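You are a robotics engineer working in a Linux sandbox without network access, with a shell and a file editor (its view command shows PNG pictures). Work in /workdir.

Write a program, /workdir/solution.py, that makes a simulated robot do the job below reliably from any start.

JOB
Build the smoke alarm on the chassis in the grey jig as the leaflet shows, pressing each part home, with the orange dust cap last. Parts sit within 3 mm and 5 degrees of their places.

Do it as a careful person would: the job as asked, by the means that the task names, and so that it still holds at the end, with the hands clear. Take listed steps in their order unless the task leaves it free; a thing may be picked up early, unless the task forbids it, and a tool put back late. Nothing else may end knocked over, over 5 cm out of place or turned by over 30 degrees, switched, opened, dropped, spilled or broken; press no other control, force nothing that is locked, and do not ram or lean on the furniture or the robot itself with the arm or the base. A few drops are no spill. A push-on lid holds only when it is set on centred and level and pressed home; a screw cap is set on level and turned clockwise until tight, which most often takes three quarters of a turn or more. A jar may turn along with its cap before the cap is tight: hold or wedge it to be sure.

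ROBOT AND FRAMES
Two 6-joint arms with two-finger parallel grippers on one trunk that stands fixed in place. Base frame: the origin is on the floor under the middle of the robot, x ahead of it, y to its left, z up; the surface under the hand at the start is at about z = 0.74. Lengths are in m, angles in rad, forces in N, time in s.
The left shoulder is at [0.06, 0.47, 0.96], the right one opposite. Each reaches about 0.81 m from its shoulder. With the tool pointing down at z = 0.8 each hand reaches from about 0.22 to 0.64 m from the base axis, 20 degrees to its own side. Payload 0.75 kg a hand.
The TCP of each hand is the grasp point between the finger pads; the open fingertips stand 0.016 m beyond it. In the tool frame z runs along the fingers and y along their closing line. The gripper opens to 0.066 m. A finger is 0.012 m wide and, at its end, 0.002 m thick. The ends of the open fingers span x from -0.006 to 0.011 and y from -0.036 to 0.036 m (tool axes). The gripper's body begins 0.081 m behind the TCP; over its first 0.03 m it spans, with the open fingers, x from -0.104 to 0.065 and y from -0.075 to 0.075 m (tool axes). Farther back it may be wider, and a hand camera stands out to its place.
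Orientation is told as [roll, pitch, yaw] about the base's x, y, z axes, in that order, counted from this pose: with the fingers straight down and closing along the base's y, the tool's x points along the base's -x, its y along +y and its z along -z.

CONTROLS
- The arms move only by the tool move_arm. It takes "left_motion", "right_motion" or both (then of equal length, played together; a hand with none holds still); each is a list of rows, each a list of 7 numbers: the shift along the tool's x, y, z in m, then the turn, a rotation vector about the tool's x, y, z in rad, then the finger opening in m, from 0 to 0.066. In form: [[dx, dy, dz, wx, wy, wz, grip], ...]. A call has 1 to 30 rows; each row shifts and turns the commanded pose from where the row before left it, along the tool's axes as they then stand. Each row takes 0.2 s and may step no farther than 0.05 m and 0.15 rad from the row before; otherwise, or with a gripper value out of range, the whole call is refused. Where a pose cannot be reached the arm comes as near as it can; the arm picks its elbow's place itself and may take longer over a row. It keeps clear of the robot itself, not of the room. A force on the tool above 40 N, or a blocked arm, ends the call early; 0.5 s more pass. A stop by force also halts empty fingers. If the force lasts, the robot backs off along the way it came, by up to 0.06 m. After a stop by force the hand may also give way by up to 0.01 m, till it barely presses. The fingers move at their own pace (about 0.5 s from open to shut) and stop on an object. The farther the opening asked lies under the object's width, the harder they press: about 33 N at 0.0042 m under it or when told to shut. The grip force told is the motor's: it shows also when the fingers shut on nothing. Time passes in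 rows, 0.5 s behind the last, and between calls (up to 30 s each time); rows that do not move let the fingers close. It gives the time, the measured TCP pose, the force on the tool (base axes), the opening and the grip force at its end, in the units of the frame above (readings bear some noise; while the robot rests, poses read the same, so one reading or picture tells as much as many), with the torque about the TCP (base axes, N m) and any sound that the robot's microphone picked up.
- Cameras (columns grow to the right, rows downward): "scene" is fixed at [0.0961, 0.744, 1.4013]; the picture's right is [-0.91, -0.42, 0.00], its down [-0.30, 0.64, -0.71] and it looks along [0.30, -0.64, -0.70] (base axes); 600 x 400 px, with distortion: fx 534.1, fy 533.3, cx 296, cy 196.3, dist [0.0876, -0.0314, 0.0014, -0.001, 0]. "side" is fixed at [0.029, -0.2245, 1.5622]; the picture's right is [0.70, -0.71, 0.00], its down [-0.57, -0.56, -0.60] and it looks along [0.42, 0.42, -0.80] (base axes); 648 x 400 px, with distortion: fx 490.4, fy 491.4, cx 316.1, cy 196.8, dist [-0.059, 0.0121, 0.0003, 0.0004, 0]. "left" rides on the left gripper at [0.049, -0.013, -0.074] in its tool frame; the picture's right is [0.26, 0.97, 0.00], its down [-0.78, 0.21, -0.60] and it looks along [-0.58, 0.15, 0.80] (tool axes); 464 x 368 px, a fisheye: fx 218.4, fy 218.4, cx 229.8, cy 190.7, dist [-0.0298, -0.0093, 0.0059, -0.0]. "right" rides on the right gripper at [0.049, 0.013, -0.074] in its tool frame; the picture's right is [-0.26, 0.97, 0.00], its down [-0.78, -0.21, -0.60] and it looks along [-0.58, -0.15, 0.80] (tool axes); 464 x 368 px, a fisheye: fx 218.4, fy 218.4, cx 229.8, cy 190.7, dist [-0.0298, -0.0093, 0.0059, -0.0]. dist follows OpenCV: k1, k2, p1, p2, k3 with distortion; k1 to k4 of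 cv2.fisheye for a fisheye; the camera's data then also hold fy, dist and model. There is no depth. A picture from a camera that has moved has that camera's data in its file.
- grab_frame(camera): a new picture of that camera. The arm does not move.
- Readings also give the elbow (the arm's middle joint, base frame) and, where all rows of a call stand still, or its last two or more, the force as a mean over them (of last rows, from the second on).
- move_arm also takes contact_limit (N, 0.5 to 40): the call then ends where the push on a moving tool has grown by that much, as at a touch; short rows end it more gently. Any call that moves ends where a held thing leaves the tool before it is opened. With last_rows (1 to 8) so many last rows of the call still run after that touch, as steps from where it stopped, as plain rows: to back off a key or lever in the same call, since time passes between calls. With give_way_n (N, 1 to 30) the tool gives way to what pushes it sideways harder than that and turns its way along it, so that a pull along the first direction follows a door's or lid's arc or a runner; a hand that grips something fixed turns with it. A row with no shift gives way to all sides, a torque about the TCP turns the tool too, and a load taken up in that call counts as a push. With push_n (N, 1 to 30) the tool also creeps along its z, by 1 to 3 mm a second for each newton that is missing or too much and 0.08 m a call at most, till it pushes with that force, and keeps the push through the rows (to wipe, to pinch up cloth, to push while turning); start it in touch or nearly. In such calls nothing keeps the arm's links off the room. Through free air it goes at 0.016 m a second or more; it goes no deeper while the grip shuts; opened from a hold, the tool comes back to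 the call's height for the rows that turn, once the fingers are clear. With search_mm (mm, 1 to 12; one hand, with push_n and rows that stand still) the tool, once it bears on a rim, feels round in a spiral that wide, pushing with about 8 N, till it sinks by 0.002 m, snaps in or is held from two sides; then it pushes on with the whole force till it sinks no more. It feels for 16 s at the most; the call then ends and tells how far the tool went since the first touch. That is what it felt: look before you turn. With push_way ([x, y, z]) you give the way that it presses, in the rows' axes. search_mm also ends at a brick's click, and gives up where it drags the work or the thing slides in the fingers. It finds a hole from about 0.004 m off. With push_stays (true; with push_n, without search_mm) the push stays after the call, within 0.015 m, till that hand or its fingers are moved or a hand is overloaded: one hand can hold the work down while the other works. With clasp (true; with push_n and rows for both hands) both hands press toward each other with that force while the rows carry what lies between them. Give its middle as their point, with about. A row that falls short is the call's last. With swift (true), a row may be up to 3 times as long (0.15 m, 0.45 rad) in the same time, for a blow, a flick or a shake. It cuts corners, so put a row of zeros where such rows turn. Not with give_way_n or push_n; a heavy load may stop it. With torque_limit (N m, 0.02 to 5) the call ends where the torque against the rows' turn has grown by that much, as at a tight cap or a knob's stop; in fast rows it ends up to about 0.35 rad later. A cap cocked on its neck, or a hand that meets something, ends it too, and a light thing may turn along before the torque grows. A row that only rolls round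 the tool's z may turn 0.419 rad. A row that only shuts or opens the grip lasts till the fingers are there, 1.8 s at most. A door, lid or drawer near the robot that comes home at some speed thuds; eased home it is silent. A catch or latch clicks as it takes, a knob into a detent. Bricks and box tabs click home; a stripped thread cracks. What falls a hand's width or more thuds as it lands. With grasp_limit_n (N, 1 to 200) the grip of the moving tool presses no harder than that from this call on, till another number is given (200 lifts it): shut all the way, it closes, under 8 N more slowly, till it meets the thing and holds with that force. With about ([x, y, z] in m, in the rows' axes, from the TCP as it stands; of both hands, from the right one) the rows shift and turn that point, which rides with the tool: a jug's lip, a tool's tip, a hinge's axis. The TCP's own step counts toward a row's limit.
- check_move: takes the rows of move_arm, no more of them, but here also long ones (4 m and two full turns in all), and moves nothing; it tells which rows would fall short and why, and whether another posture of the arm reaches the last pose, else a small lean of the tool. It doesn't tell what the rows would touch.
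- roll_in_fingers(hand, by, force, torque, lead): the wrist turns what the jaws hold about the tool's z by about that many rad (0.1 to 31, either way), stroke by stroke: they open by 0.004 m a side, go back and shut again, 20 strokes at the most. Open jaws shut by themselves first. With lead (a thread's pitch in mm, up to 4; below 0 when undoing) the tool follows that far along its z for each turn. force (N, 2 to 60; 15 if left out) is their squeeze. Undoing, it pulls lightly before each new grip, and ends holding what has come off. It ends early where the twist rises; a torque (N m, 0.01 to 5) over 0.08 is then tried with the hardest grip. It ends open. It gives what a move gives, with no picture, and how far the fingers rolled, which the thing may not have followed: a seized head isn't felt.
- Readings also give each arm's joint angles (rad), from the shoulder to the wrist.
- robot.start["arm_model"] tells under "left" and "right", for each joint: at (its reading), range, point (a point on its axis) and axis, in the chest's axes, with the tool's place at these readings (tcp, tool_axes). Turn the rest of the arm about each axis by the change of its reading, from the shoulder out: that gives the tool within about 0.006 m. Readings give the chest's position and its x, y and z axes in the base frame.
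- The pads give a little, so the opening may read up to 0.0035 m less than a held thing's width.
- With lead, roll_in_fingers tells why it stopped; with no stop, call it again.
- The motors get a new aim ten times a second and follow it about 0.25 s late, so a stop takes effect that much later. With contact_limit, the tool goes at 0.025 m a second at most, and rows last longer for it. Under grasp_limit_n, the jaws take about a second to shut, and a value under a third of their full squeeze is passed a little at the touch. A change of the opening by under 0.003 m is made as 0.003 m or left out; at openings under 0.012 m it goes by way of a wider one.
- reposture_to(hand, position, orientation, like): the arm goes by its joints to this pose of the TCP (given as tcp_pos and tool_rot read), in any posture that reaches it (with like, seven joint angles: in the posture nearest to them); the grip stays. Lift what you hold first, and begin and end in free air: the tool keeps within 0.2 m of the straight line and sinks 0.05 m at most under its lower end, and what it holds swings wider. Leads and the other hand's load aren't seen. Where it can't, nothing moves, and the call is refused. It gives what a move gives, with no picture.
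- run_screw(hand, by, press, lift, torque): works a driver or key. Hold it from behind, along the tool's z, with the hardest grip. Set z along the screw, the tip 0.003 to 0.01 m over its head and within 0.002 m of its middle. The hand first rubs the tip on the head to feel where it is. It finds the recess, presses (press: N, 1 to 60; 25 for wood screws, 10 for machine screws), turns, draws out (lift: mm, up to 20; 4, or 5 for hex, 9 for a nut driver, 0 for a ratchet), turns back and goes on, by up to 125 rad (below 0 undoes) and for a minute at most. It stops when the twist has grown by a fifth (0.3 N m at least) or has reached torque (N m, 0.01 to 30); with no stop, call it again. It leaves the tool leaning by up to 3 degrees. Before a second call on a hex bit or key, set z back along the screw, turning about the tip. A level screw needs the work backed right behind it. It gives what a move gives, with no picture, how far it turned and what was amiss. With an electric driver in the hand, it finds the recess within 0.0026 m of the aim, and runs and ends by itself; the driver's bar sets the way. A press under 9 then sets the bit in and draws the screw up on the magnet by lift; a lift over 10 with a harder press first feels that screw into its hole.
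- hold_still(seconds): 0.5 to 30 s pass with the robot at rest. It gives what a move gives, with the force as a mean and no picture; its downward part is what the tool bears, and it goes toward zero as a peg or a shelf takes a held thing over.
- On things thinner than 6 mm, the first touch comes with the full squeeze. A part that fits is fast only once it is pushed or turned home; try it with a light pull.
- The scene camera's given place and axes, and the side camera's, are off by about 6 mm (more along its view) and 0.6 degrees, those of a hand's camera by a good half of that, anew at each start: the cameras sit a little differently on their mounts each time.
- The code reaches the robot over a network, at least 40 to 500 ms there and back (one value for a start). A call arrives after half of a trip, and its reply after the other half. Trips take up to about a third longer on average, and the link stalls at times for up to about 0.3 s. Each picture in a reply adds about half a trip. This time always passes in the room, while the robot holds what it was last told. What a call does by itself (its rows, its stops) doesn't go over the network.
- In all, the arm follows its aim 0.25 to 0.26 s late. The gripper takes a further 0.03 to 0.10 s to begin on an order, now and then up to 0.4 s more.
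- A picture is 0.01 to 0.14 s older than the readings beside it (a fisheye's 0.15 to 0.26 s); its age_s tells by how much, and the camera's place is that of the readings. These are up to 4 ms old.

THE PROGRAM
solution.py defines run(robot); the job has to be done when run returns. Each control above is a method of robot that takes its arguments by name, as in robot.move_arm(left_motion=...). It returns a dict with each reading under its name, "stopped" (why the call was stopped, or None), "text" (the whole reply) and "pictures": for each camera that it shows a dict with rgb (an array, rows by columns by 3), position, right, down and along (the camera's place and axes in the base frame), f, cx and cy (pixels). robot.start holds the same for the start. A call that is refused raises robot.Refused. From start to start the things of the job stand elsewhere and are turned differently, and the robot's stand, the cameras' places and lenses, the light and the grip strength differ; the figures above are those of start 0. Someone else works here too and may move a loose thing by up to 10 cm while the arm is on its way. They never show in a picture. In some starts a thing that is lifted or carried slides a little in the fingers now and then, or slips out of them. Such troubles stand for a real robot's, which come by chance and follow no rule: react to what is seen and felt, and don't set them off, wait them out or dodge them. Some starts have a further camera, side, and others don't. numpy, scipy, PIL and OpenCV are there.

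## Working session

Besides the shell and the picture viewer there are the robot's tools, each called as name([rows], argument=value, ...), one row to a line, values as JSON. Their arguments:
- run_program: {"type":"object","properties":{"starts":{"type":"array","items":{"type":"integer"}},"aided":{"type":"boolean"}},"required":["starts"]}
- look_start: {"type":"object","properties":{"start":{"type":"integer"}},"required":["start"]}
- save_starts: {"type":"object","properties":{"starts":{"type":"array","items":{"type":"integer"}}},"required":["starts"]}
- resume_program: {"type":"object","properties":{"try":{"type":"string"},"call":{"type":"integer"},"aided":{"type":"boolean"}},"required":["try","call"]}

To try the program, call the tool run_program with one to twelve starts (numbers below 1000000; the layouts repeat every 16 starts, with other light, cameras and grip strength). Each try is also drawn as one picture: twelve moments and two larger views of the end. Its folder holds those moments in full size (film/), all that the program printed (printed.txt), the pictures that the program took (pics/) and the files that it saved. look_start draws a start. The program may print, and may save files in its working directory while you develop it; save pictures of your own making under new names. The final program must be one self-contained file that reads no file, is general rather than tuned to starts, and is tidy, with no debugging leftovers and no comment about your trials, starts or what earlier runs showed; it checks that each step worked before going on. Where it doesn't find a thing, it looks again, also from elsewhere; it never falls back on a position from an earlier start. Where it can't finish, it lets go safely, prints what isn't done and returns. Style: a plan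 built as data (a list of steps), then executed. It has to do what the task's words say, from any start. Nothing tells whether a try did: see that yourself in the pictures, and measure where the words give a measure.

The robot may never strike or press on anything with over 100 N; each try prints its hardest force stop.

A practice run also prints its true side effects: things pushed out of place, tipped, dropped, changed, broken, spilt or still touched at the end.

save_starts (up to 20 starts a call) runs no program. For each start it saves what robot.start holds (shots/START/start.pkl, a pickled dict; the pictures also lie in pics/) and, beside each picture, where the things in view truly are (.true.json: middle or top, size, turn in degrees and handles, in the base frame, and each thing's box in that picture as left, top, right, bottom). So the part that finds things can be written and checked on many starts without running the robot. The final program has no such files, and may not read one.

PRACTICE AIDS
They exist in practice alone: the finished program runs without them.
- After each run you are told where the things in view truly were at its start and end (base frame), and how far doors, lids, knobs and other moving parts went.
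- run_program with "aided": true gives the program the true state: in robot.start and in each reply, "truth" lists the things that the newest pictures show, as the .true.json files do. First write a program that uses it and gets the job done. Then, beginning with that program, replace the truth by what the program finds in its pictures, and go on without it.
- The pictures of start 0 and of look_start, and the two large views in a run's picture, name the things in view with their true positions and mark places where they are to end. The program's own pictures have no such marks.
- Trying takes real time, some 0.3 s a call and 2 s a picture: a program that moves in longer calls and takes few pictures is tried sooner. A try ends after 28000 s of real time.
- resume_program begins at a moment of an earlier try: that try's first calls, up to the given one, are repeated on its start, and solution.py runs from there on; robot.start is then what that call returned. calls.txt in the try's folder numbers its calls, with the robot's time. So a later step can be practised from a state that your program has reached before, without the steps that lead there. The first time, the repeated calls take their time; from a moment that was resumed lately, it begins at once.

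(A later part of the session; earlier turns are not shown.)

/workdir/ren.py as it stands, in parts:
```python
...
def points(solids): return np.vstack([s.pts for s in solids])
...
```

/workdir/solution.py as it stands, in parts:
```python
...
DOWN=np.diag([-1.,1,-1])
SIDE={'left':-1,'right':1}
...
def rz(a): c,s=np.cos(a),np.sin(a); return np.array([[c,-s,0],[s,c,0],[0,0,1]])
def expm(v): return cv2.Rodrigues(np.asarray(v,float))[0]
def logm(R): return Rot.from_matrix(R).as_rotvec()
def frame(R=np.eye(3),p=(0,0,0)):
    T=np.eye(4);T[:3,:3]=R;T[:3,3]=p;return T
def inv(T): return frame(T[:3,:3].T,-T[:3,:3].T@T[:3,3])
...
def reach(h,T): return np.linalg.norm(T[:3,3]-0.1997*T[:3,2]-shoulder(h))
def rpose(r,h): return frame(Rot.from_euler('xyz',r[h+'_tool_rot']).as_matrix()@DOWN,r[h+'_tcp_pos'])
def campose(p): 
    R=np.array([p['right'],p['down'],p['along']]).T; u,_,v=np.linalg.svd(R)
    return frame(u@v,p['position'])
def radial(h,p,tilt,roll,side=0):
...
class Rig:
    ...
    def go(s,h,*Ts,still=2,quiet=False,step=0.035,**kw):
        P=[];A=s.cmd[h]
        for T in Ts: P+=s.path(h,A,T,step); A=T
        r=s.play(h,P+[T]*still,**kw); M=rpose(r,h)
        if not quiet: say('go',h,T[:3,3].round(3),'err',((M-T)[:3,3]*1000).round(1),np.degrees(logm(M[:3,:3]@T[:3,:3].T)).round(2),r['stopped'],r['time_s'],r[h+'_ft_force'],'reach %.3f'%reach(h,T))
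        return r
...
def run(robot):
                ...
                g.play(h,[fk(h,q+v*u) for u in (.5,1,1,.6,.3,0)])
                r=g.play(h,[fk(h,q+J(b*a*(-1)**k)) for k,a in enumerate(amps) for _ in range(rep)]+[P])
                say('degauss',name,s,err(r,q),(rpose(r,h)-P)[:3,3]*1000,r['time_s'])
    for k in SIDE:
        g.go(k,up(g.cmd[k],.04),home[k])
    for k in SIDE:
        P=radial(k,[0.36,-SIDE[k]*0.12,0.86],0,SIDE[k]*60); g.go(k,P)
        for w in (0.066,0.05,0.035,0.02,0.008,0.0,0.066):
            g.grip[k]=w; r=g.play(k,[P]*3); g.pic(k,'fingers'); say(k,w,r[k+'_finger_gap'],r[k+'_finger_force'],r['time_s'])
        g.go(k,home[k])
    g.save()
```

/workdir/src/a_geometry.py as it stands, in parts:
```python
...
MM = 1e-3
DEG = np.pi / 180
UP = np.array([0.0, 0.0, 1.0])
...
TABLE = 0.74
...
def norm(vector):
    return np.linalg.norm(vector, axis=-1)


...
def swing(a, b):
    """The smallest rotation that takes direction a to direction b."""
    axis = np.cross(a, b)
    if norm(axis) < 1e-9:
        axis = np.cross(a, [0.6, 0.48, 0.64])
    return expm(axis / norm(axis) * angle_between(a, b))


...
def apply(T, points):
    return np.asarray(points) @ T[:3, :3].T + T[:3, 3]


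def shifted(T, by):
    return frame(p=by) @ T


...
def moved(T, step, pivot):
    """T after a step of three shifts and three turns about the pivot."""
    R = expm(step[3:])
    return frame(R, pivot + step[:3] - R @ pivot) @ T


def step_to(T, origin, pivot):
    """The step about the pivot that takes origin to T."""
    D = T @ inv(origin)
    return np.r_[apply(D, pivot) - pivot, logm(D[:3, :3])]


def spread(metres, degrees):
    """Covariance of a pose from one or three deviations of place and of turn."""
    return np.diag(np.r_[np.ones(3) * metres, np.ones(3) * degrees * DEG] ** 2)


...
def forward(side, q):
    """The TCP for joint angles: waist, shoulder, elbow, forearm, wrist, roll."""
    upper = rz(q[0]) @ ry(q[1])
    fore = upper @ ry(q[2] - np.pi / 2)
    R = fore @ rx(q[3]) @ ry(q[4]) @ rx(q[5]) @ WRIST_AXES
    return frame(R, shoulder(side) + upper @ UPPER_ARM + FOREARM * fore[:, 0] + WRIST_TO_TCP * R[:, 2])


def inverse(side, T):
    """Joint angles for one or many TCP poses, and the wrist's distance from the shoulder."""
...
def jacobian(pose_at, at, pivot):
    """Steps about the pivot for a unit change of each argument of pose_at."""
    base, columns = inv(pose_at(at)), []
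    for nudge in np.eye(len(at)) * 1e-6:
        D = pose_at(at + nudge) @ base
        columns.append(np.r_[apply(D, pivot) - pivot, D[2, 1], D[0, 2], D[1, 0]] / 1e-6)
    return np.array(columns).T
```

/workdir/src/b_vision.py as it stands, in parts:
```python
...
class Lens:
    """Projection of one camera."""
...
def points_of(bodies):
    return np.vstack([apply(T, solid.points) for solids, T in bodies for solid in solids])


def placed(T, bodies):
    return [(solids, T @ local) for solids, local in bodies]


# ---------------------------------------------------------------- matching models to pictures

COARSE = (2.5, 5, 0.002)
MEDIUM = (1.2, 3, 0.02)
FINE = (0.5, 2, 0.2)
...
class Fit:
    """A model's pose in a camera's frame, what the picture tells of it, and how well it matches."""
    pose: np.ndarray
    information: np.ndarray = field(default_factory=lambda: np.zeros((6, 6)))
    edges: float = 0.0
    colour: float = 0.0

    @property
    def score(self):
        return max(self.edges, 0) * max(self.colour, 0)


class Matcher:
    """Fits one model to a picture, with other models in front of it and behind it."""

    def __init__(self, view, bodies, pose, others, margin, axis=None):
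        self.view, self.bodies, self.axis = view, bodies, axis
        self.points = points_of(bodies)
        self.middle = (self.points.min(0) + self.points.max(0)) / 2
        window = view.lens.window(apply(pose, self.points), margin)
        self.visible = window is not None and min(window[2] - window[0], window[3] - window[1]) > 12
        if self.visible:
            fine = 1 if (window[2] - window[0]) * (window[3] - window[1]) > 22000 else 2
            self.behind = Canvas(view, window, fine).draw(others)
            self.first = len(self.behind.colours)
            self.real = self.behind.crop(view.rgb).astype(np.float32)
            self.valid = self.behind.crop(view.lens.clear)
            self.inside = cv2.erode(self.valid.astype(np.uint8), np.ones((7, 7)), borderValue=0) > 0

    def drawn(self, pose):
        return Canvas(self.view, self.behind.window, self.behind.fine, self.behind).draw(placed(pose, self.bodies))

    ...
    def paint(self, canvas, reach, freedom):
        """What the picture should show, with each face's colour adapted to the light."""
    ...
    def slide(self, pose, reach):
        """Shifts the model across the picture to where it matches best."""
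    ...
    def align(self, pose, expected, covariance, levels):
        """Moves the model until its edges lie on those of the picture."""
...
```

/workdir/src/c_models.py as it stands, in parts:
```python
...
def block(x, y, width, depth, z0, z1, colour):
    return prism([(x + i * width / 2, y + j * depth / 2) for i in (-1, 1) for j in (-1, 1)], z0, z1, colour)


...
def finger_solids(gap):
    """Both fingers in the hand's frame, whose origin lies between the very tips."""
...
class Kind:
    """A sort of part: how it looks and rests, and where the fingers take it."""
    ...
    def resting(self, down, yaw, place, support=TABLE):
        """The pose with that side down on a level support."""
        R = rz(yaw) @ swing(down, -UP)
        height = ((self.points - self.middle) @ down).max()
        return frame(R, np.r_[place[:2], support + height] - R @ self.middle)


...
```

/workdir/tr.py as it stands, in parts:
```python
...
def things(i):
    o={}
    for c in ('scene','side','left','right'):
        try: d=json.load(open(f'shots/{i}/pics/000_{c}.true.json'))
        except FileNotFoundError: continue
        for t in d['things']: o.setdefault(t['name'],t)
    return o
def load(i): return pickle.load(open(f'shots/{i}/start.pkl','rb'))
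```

```bash
cd /workdir/src && cat > d_world.py <<'E'
from c_models import *  # dev

# ---------------------------------------------------------------- what is known, and how well


class Belief:
    """One Kalman filter over the errors of the arms and the poses of the things."""

    def __init__(self):
        self.covariance = np.zeros((0, 0))
        self.members = []

    def join(self, member, covariance):
        n, m = len(self.covariance), len(covariance)
        self.covariance = np.pad(self.covariance, (0, m))
        member.slot = slice(n, n + m)
        self.members.append(member)
        self.reset(member, covariance)

    def reset(self, member, covariance):
        self.covariance[member.slot], self.covariance[:, member.slot] = 0, 0
        self.covariance[member.slot, member.slot] = covariance

    def widen(self, member, covariance):
        self.covariance[member.slot, member.slot] += covariance

    def rows(self, *blocks):
        """A measurement's Jacobian from pairs of a member and its block."""
        J = np.zeros((6, len(self.covariance)))
        for member, part in blocks:
            J[:, member.slot] += part
        return J

    def doubt(self, J):
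        return J @ self.covariance @ J.T

    def surprise(self, J, information, pull):
        """The squared distance, in deviations, of a measurement from what was expected."""
        residual = np.linalg.lstsq(information, pull, rcond=1e-9)[0]
        return residual @ np.linalg.solve(np.eye(6) + information @ self.doubt(J), pull)

    def update(self, J, information, pull):
        """Takes in a measurement given as its information and that times its residual."""
        gain = self.covariance @ J.T @ np.linalg.inv(np.eye(6) + information @ self.doubt(J))
        change = gain @ pull
        self.covariance = self.covariance - gain @ information @ J @ self.covariance
        self.covariance = (self.covariance + self.covariance.T) / 2
        for member in self.members:
            member.correct(change[member.slot])


class Thing:
    """A rigid thing. Its pose is in the base frame, or in the camera's frame of the hand that holds it."""

    def __init__(self, belief, kind, name=None):
        self.belief, self.kind, self.name = belief, kind, name or kind.name
        self.bodies = [(kind.solids, frame())]
        self.pose = self.holder = None
        self.fitted = False
        belief.join(self, spread(0.1, 30))

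    @property
    def middle(self):
        return apply(self.pose, self.kind.middle)

    def put(self, pose, covariance, holder=None):
        self.pose, self.holder = pose, holder
        self.belief.reset(self, covariance)

    def correct(self, change):
        if self.pose is not None:
            self.pose = moved(self.pose, change, self.middle)

    def world_pose(self):
        return self.holder.camera() @ self.pose if self.holder else self.pose

    def nearest_rest(self):
        """The nearest way of resting: the side that is down, and the rotation that lays it level."""
        R = self.pose[:3, :3]
        if self.kind.round:
            below = R.T @ -UP
            R = R @ rz(np.arctan2(-below[0], below[1]))
        down = min(self.kind.rests, key=lambda side: (R @ side)[2])
        return down, swing(R @ down, -UP)

    def rest_on(self, supports, limit=14):
        """Takes the thing as lying level on one of the supports, if what was seen allows it."""
        down, level = self.nearest_rest()
        height = ((self.kind.points - self.kind.middle) @ down).max()
        J, information = self.belief.rows((self, np.eye(6))), np.diag([0, 0, 0.3 * MM, 0.4 * DEG, 0.4 * DEG, 0])
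        information[information > 0] **= -2
        pulls = [information @ np.r_[0, 0, z + height - self.middle[2], logm(level)] for z in supports]
        pull = min(pulls, key=lambda pull: self.belief.surprise(J, information, pull))
        trace("rest", self.name, [self.belief.surprise(J, information, p) for p in pulls], (self.middle[2] - height - TABLE) / MM, logm(level) / DEG)  # dev
        if self.belief.surprise(J, information, pull) > limit:
            return False
        self.belief.update(J, information, pull)
        return True


class View:
    """A picture with its lens and, from a hand's camera, that hand."""
    lenses = {}

    def __init__(self, picture, hand=None):
        key = picture["f"], picture["cx"], picture["cy"], picture["rgb"].shape
        if key not in View.lenses:
            View.lenses[key] = Lens(picture)
        self.lens, self.rgb, self.hand = View.lenses[key], picture["rgb"], hand
        axes = np.array([picture["right"], picture["down"], picture["along"]]).T
        self.stated = frame(Rotation.from_matrix(axes).as_matrix(), picture["position"])
        if hand:
            self.joints, self.gap = inverse(hand.side, self.stated @ inv(hand.mount))[0], hand.gap

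    @property
    def camera(self):
        return self.hand.camera(self.joints) if self.hand else self.stated

    @property
    def up(self):
        return self.camera[2, :3]

    def sees(self, thing):
        return thing.pose is not None and thing.holder in (None, self.hand)

    def pose_of(self, thing):
        return thing.pose if thing.holder else inv(self.camera) @ thing.pose

    def rows(self, thing):
        """How the thing's pose in this picture depends on what is not known exactly."""
        if thing.holder:
            return thing.belief.rows((thing, np.eye(6)))
        into_camera = np.kron(np.eye(2), self.camera[:3, :3].T)
        arm = jacobian(lambda errors: self.hand.camera(self.joints, errors), self.hand.errors, thing.middle)
        return thing.belief.rows((thing, into_camera), (self.hand, -into_camera @ arm))

    def matcher(self, thing, pose, others, margin):
        bodies = [body for other in others if other is not thing and self.sees(other)
                  for body in placed(self.pose_of(other), other.bodies)]
        if thing is not self.hand.fingers:
            bodies += placed(self.hand.fingers.pose, self.hand.fingers.bodies)
        return Matcher(self, thing.bodies, thing.kind.middle, pose, bodies, margin, UP if thing.kind.round else None)

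    def match(self, thing, others=()):
        """Fits the thing near where it is expected."""
        expected = self.pose_of(thing)
        doubt = thing.belief.doubt(self.rows(thing))
        pixels = self.lens.focal[0] / norm(apply(expected, thing.kind.middle)) * np.sqrt(
            np.trace(doubt[:3, :3]) / 2 + np.trace(doubt[3:, 3:]) * thing.kind.radius ** 2 / 4)
        reach = int(min(3 * pixels + 2, 70))
        matcher = self.matcher(thing, expected, others, 12 + reach)
        if not matcher.visible:
            return Fit(expected)
        start = matcher.slide(expected, reach)[0] if pixels > 5 and not thing.holder else expected
        levels = [COARSE] * int(pixels > 2) + [COARSE] * int(pixels > 6) + [MEDIUM, MEDIUM, FINE]
        covariance = 4 * doubt + spread(0.5 * MM, 0.5)
        fit = matcher.align(start, expected, covariance, levels)
        fit.pull = (fit.information + np.linalg.inv(covariance)) @ step_to(
            fit.pose, expected, apply(expected, thing.kind.middle))
        trace_fit(self, thing, matcher, fit, expected, pixels)  # dev
        return fit

    def accept(self, thing, fit):
        """Takes a fit in, trusting it no more than the thing's size in the picture warrants."""
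        sight = apply(fit.pose, thing.kind.middle)
        distance = norm(sight)
        size = self.lens.focal[0] * thing.kind.radius / distance
        floor = spread(0.0012 * distance, (0.45 / size + 0.002) / DEG)
        floor[:3, :3] += np.outer(sight, sight) * (0.25 / size + 0.003) ** 2
        soften = np.linalg.inv(np.eye(6) + fit.information @ floor)
        thing.belief.update(self.rows(thing), soften @ fit.information, soften @ fit.pull)

    def observe(self, thing, others=(), least=0.45):
        """Refines the thing's pose from this picture; tells whether it was there."""
        fit = self.match(thing, others)
        if fit.score >= least:
            self.accept(thing, fit)
        return fit.score >= least

    def recognise(self, thing, place, others, reach, least=0.55):
        """Looks for the thing about a place, in any way that it can rest."""
        kind, to_camera = thing.kind, inv(self.camera)
        poses = [to_camera @ kind.resting(down, yaw, place) for down in kind.rests
                 for yaw in ([0] if kind.round and down[2] else np.arange(0, 2 * np.pi, yaw_step(kind)))]
        pixels = int(min(reach * self.lens.focal[0] / norm(apply(poses[0], kind.middle)), 90))
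        matcher = self.matcher(thing, poses[0], others, 25 + pixels)
        if not matcher.visible:
            return False
        tries = sorted((matcher.slide(pose, pixels) for pose in poses), key=lambda found: -found[1])
        fits = []
        for pose, _ in tries[:4]:
            matcher = self.matcher(thing, pose, others, 16)
            if matcher.visible:
                fits.append(matcher.align(pose, pose, spread(6 * MM, 15), [COARSE, MEDIUM, MEDIUM, MEDIUM, FINE]))
        best = max(fits, key=lambda fit: fit.score, default=Fit(None))
        trace("recognise", thing.name, [t[1] for t in tries[:5]], [(f.edges, f.colour) for f in fits])  # dev
        if best.score < least:
            return False
        thing.put(self.camera @ best.pose, spread(40 * MM, 12))
        best.pull = np.zeros(6)
        self.accept(thing, best)
        return True


def yaw_step(kind):
    return (15 if kind.radius > 0.04 else 30) * DEG
E
python - <<'E'
import re
s=open('b_vision.py').read()
s=s.replace('''    def __init__(self, view, bodies, pose, others, margin, axis=None):
        self.view, self.bodies, self.axis = view, bodies, axis
        self.points = points_of(bodies)
        self.middle = (self.points.min(0) + self.points.max(0)) / 2
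''','''    def __init__(self, view, bodies, middle, pose, others, margin, axis):
        self.view, self.bodies, self.middle, self.axis = view, bodies, middle, axis
        self.points = points_of(bodies)
''').replace('''    colour: float = 0.0

''','''    colour: float = 0.0
    pull: np.ndarray = None

''')
open('b_vision.py','w').write(s)
E
cat > e_hand.py <<'E'
from d_world import *  # dev

# ---------------------------------------------------------------- arms

OPEN = 0.066
TIPS = frame(p=(0.0025, 0, 0.016))
STIFFNESS = np.array([43.0, 265, 227, 10, 37, 10])
FRICTION = np.array([3.5, 12, 7.5, 4, 3.5, 5]) * 1e-3
SAG = np.array([0, 0, 0, 0, 0, 0]) * 1e-3
ARM_DOUBT = np.r_[[0.04] * 6, [0.002, 0.002, 0.002, 0.004, 0.004, 0.004], [0.006] * 3, [0.003] * 3, [0.004] * 3]
PLAY = slice(6, 12)


class Hand:
    """One arm with its gripper and camera. Its frame lies between the fingertips.

    The errors are those of the joints' zeros, the joints' play, the base's place and the camera's mount.
    """

    def __init__(self, robot, belief, side):
        self.robot, self.belief, self.side = robot, belief, side
        self.errors = np.zeros(len(ARM_DOUBT))
        belief.join(self, np.diag(ARM_DOUBT ** 2))
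        self.grip, self.lag, self.held = OPEN, np.zeros(6), None
        self.read(robot.start)
        axes = forward(side, self.joints)[:3, :3].T @ View(robot.start["pictures"][side]).stated[:3, :3]
        self.mount = frame(axes, (0.0486, SIDE[side] * 0.013, -0.0733))
        self.fingers = Thing(belief, Kind("fingers", finger_solids(OPEN), ()))
        self.fingers.put(inv(self.mount) @ TIPS, spread(3 * MM, 0.4), self)
        self.last_seen_at = self.joints

    def read(self, reply):
        R = Rotation.from_euler("xyz", reply[self.side + "_tool_rot"]).as_matrix() @ DOWN
        self.joints = inverse(self.side, frame(R, reply[self.side + "_tcp_pos"]))[0]
        self.gap = reply[self.side + "_finger_gap"]
        self.force = np.array(reply[self.side + "_ft_force"])

    def correct(self, change):
        self.errors = self.errors + change

    def lens_on_tool(self, errors):
        return self.mount @ frame(expm(errors[18:]), errors[15:18])

    def camera(self, joints=None, errors=None):
        joints = self.joints if joints is None else joints
        errors = self.errors if errors is None else errors
        return shifted(forward(self.side, joints + errors[:6] + errors[PLAY]) @ self.lens_on_tool(errors), errors[12:15])

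    def pose(self, joints=None):
        return self.camera(joints) @ self.fingers.pose

    def solve(self, T):
        """The joint readings at which the hand is at T, and the reach that this takes."""
        tool = shifted(T @ inv(self.lens_on_tool(self.errors) @ self.fingers.pose), -self.errors[12:15])
        joints, reach = inverse(self.side, tool)
        return joints - self.errors[:6] - self.errors[PLAY], reach

    def strain(self, T):
        """A cost for the posture at T: infinite out of reach, and high near the limits."""
        q, reach = self.solve(T)
        q = np.moveaxis(q, -1, 0)
        allowed = ((reach < 0.594) & (reach > 0.24) & (q[1] < 1.18) & (np.abs(q[3]) < 2.0) & (q[4] > 0.2)
                   & (q[4] < 2.1) & (np.abs(q[5]) < 2.9))
        cost = (np.maximum(reach - 0.565, 0) / 0.025) ** 2 + (np.maximum(0.33 - reach, 0) / 0.06) ** 2
        cost += (np.maximum(0.5 - q[4], 0) / 0.25) ** 2 + 0.05 * q[5] ** 2 + 0.2 * q[3] ** 2
        return np.where(allowed, cost, np.inf)

    def look(self):
        view = View(self.robot.grab_frame(camera=self.side)["pictures"][self.side], self)
        kept = 0.85 * np.exp(-np.abs(view.joints - self.last_seen_at).sum() / 0.7)
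        play = np.arange(self.slot.start, self.slot.stop)[PLAY]
        self.errors[PLAY] *= kept
        self.belief.covariance[play] *= kept
        self.belief.covariance[:, play] *= kept
        self.belief.covariance[play, play] += (1 - kept ** 2) * ARM_DOUBT[PLAY] ** 2
        self.lag = self.lag + self.joints - view.joints
        self.joints = self.last_seen_at = view.joints
        self.fingers.bodies = [(finger_solids(self.gap), frame())]
        trace_view(view)  # dev
        return view

    def follow(self, path, still=1, **options):
        """Plays a path of joint readings, leading each joint by its friction so that it arrives."""
        command, lag, at = [self.joints + self.lag], self.lag, self.joints
        heading = np.zeros(6)
        for q in path:
            moving = np.abs(q - at) > 5e-4
            heading = np.where(moving, np.sign(q - at), heading)
            lag, at = np.where(moving, SAG + FRICTION * heading, lag), np.where(moving, q, at)
            command.append(at + lag)
        rows = self.rows(command + command[-1:] * still)
        before = self.joints
        for first in range(0, len(rows), 30):
            reply = self.send(rows[first:first + 30], **options)
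            if reply["stopped"]:
                self.lag = SAG.copy()
                break
        else:
            followed = (heading != 0) & (np.abs(self.joints - before) > 0.003)
            self.lag = np.where(followed, lag, np.clip(command[-1] - self.joints, SAG - FRICTION, SAG + FRICTION))
        trace_move(self, before, path, command, heading, reply, options)  # dev
        return reply

    def rows(self, command):
        rows = []
        for a, b in zip(command, command[1:]):
            for pieces in itertools.count(1):
                poses = [forward(self.side, q) for q in np.linspace(a, b, pieces + 1)]
                steps = [inv(A) @ B for A, B in zip(poses, poses[1:])]
                steps = np.array([np.r_[step[:3, 3], logm(step[:3, :3])] for step in steps])
                if norm(steps[:, :3]).max() < 0.049 and norm(steps[:, 3:]).max() < 0.148:
                    break
            rows += [[*map(float, step), self.grip] for step in steps]
        return rows

    def send(self, rows, **options):
        reply = self.robot.move_arm(**{self.side + "_motion": rows}, **options)
        self.read(reply)
        return reply

    def line(self, start, goal, stride):
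        """Joint readings that take the tips along a straight line while the wrist turns evenly."""
        a, b = self.pose(start), goal
        end = self.solve(goal)[0]
        count = int(max(norm(b[:3, 3] - a[:3, 3]) / stride, norm(end - start) / 0.135)) + 1
        path = []
        for share in np.arange(1, count + 1) / count:
            q = start + share * (end - start)
            on_line = frame(self.pose(q)[:3, :3], a[:3, 3] + share * (b[:3, 3] - a[:3, 3]))
            bent, reach = self.solve(on_line)
            path.append(bent if 0.25 < reach < 0.598 and np.abs(bent - q).max() < 0.4 else q)
        return path

    def go(self, *poses, stride=0.035, **options):
        path = [self.joints]
        for T in poses:
            path += self.line(path[-1], T, stride)
        if norm(self.pose(path[-2])[:3, 3] - poses[-1][:3, 3]) > 0.008 or norm(path[-1] - path[-2]) > 0.04:
            path[-1:] = [path[-2] + share * (path[-1] - path[-2]) for share in (0.65, 0.92, 1)]
        return self.follow(path[1:], **options)

    def set_grip(self, opening, **options):
        self.grip = float(np.clip(opening, 0, OPEN))
        return self.send([[0.0] * 6 + [self.grip]] * 2, **options)
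E
cat > ../dev.py <<'E'
import pickle, time, os
class _T:
    f=None; n=0; t=0; views=[]; moves=[]; shots=[]; c0=time.process_time(); save=True
def _fmt(a):
    if isinstance(a,(float,np.floating)): return '%.2f'%a
    if isinstance(a,np.ndarray) and a.ndim==0: return _fmt(float(a))
    if isinstance(a,(list,tuple,np.ndarray)): return '['+' '.join(_fmt(x) for x in a)+']'
    return str(a)
def trace(*a):
    if _T.f is None: _T.f=open('trace.txt','w')
    print('%d|%.0f|%.0f'%(_T.n,_T.t,time.process_time()-_T.c0),*map(_fmt,a),file=_T.f,flush=True)
def trace_view(view):
    _T.n+=1; view.n=_T.n
def trace_fit(view,thing,matcher,fit,expected,pixels):
    d=step_to(fit.pose,expected,apply(expected,thing.kind.middle)); R=view.camera[:3,:3]
    trace('  fit',view.n,thing.name,'held' if thing.holder else '','px',pixels,'e',fit.edges,'c',fit.colour,'d',(R@d[:3]/MM).round(1),(R@d[3:]/DEG).round(1))
    if _T.save and hasattr(matcher,'adapted'):
        P=matcher.paint(matcher.drawn(fit.pose),2,0.2)
        os.makedirs('fits',exist_ok=True)
        cv2.imwrite('fits/%03d_%s.jpg'%(view.n,thing.name.split()[-1]),np.clip(np.hstack([matcher.real,P])[:,:,::-1]*1.25,0,255).astype(np.uint8),[1,92])
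def trace_move(hand,before,path,command,heading,reply,options):
    _T.t=reply['time_s']
    d=step_to(hand.pose(),hand.pose(path[-1]),hand.pose()[:3,3])
    _T.moves.append(dict(side=hand.side,before=before,goal=path[-1],c0=command[0],c1=command[-1],heading=heading,after=hand.joints,n=len(path),stopped=reply['stopped'],options=options,force=hand.force))
    trace('    mv',hand.side[0],len(path),((hand.pose()[:3,3]-TABLE*UP)/MM).round(1),'err',(d[:3]/MM).round(1),(d[3:]/DEG).round(1),'F',hand.force,reply['stopped'] or '',extra(reply))
def extra(reply):
    return ' / '.join(l for l in reply['text'].split('\n') if l and not l.startswith(('time_s','left_','right_','chest','left joints','right joints','truth')))
def trace_end():
    pickle.dump(_T.moves,open('moves.pkl','wb'))
E
cat > ../build.py <<'E'
"python build.py [final | experiment.py]"
import glob,sys,re
final=sys.argv[1:]==['final']
out=[]
for f in sorted(glob.glob('/workdir/src/?_*.py')):
    L=[l for l in open(f) if not(l.startswith('from ') and l.rstrip().endswith('# dev')) and not(final and l.rstrip().endswith('# dev'))]
    out.append(''.join(L).strip('\n'))
if not final:
    out.append(open('/workdir/dev.py').read())
    for f in sys.argv[1:]: out.append(open(f).read())
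open('/workdir/solution.py','w').write('\n\n\n'.join(out).rstrip('\n')+'\n')
E
cd .. && cat > t6.py <<'E'
import os; os.environ['OPENBLAS_NUM_THREADS']='1'
from solution import *; import solution, tr
class R:
    def __init__(s,st): s.start=tr.load(st)
    def grab_frame(s,camera): return {'pictures':{camera:s.l['pic']}}
os.chdir('/workdir')
for st in (13,9):
  L=[l for l in pickle.load(open(f'runs/007_start{st}/log.pkl','rb')) if l['tag']=='fingers']
  r=R(st); B=Belief()
  for side in SIDE:
    h=Hand(r,B,side)
    for l in [l for l in L if l['cam']==side][:6]:
        r.l=l; h.read(l['r']); v=h.look(); t=time.time(); f=v.match(h.fingers)
        if f.score>.3: v.accept(h.fingers,f)
        print(st,side,h.gap,'%.2f %.2f'%(f.edges,f.colour),((TIPS@inv(h.fingers.pose))[:3,3]*1000).round(1),np.sqrt(np.diag(B.covariance)[h.fingers.slot][:3]).round(4)*1000,'%.2fs'%(time.time()-t))
E
python build.py && python t6.py
```

```text
13 left 0.066 0.81 0.99 [ 50.3 -13.3 -72.3] [0.1 0.1 0.3] 0.56s
13 left 0.05 0.80 0.99 [ 50.3 -13.5 -72.3] [0.1 0.1 0.2] 0.28s
13 left 0.035 0.83 0.99 [ 50.3 -13.6 -72.3] [0.  0.1 0.2] 0.26s
13 left 0.02 0.80 0.99 [ 50.3 -13.6 -72.3] [0.  0.1 0.1] 0.25s
13 left 0.008 0.76 0.99 [ 50.3 -13.5 -72.4] [0.  0.  0.1] 0.24s
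13 left 0.0 0.58 0.99 [ 50.4 -13.6 -72.5] [0.  0.  0.1] 0.22s
13 right 0.066 0.49 0.94 [ 45.7  10.  -71.5] [0.1 0.1 0.2] 0.48s
13 right 0.05 0.57 0.98 [ 45.   10.  -70.5] [0.1 0.1 0.2] 0.28s
13 right 0.035 0.73 0.99 [ 44.7   9.6 -70.1] [0.  0.1 0.1] 0.28s
13 right 0.02 0.79 0.99 [ 44.5   9.5 -69.9] [0.  0.  0.1] 0.28s
13 right 0.008 0.82 0.99 [ 44.4   9.4 -69.8] [0.  0.  0.1] 0.28s
13 right 0.0 0.65 0.99 [ 44.4   9.6 -69.7] [0.  0.  0.1] 0.27s
9 left 0.066 0.79 0.99 [ 48.7  -8.8 -76.7] [0.1 0.1 0.3] 0.49s
9 left 0.0501 0.75 0.99 [ 48.8  -8.8 -76.8] [0.1 0.1 0.2] 0.28s
9 left 0.0351 0.77 0.99 [ 48.7  -9.1 -76.8] [0.  0.1 0.2] 0.28s
9 left 0.0201 0.83 0.99 [ 48.7  -9.1 -76.8] [0.  0.  0.1] 0.27s
9 left 0.0081 0.81 0.99 [ 48.7  -9.1 -76.9] [0.  0.  0.1] 0.25s
9 left 0.0 0.59 0.99 [ 48.8  -9.4 -76.9] [0.  0.  0.1] 0.24s
9 right 0.066 0.62 0.97 [ 47.9  11.1 -76.5] [0.1 0.1 0.3] 0.49s
9 right 0.0501 0.76 0.99 [ 47.8   9.9 -76.8] [0.1 0.1 0.2] 0.28s
9 right 0.0351 0.76 0.99 [ 47.8   9.4 -77. ] [0.  0.1 0.2] 0.28s
9 right 0.0201 0.79 0.99 [ 47.8   9.2 -77.1] [0.  0.  0.1] 0.28s
9 right 0.0081 0.72 0.99 [ 47.7   9.1 -77.1] [0.  0.  0.1] 0.26s
9 right 0.0 0.61 0.99 [ 47.8   9.3 -77.2] [0.  0.  0.1] 0.24s
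```

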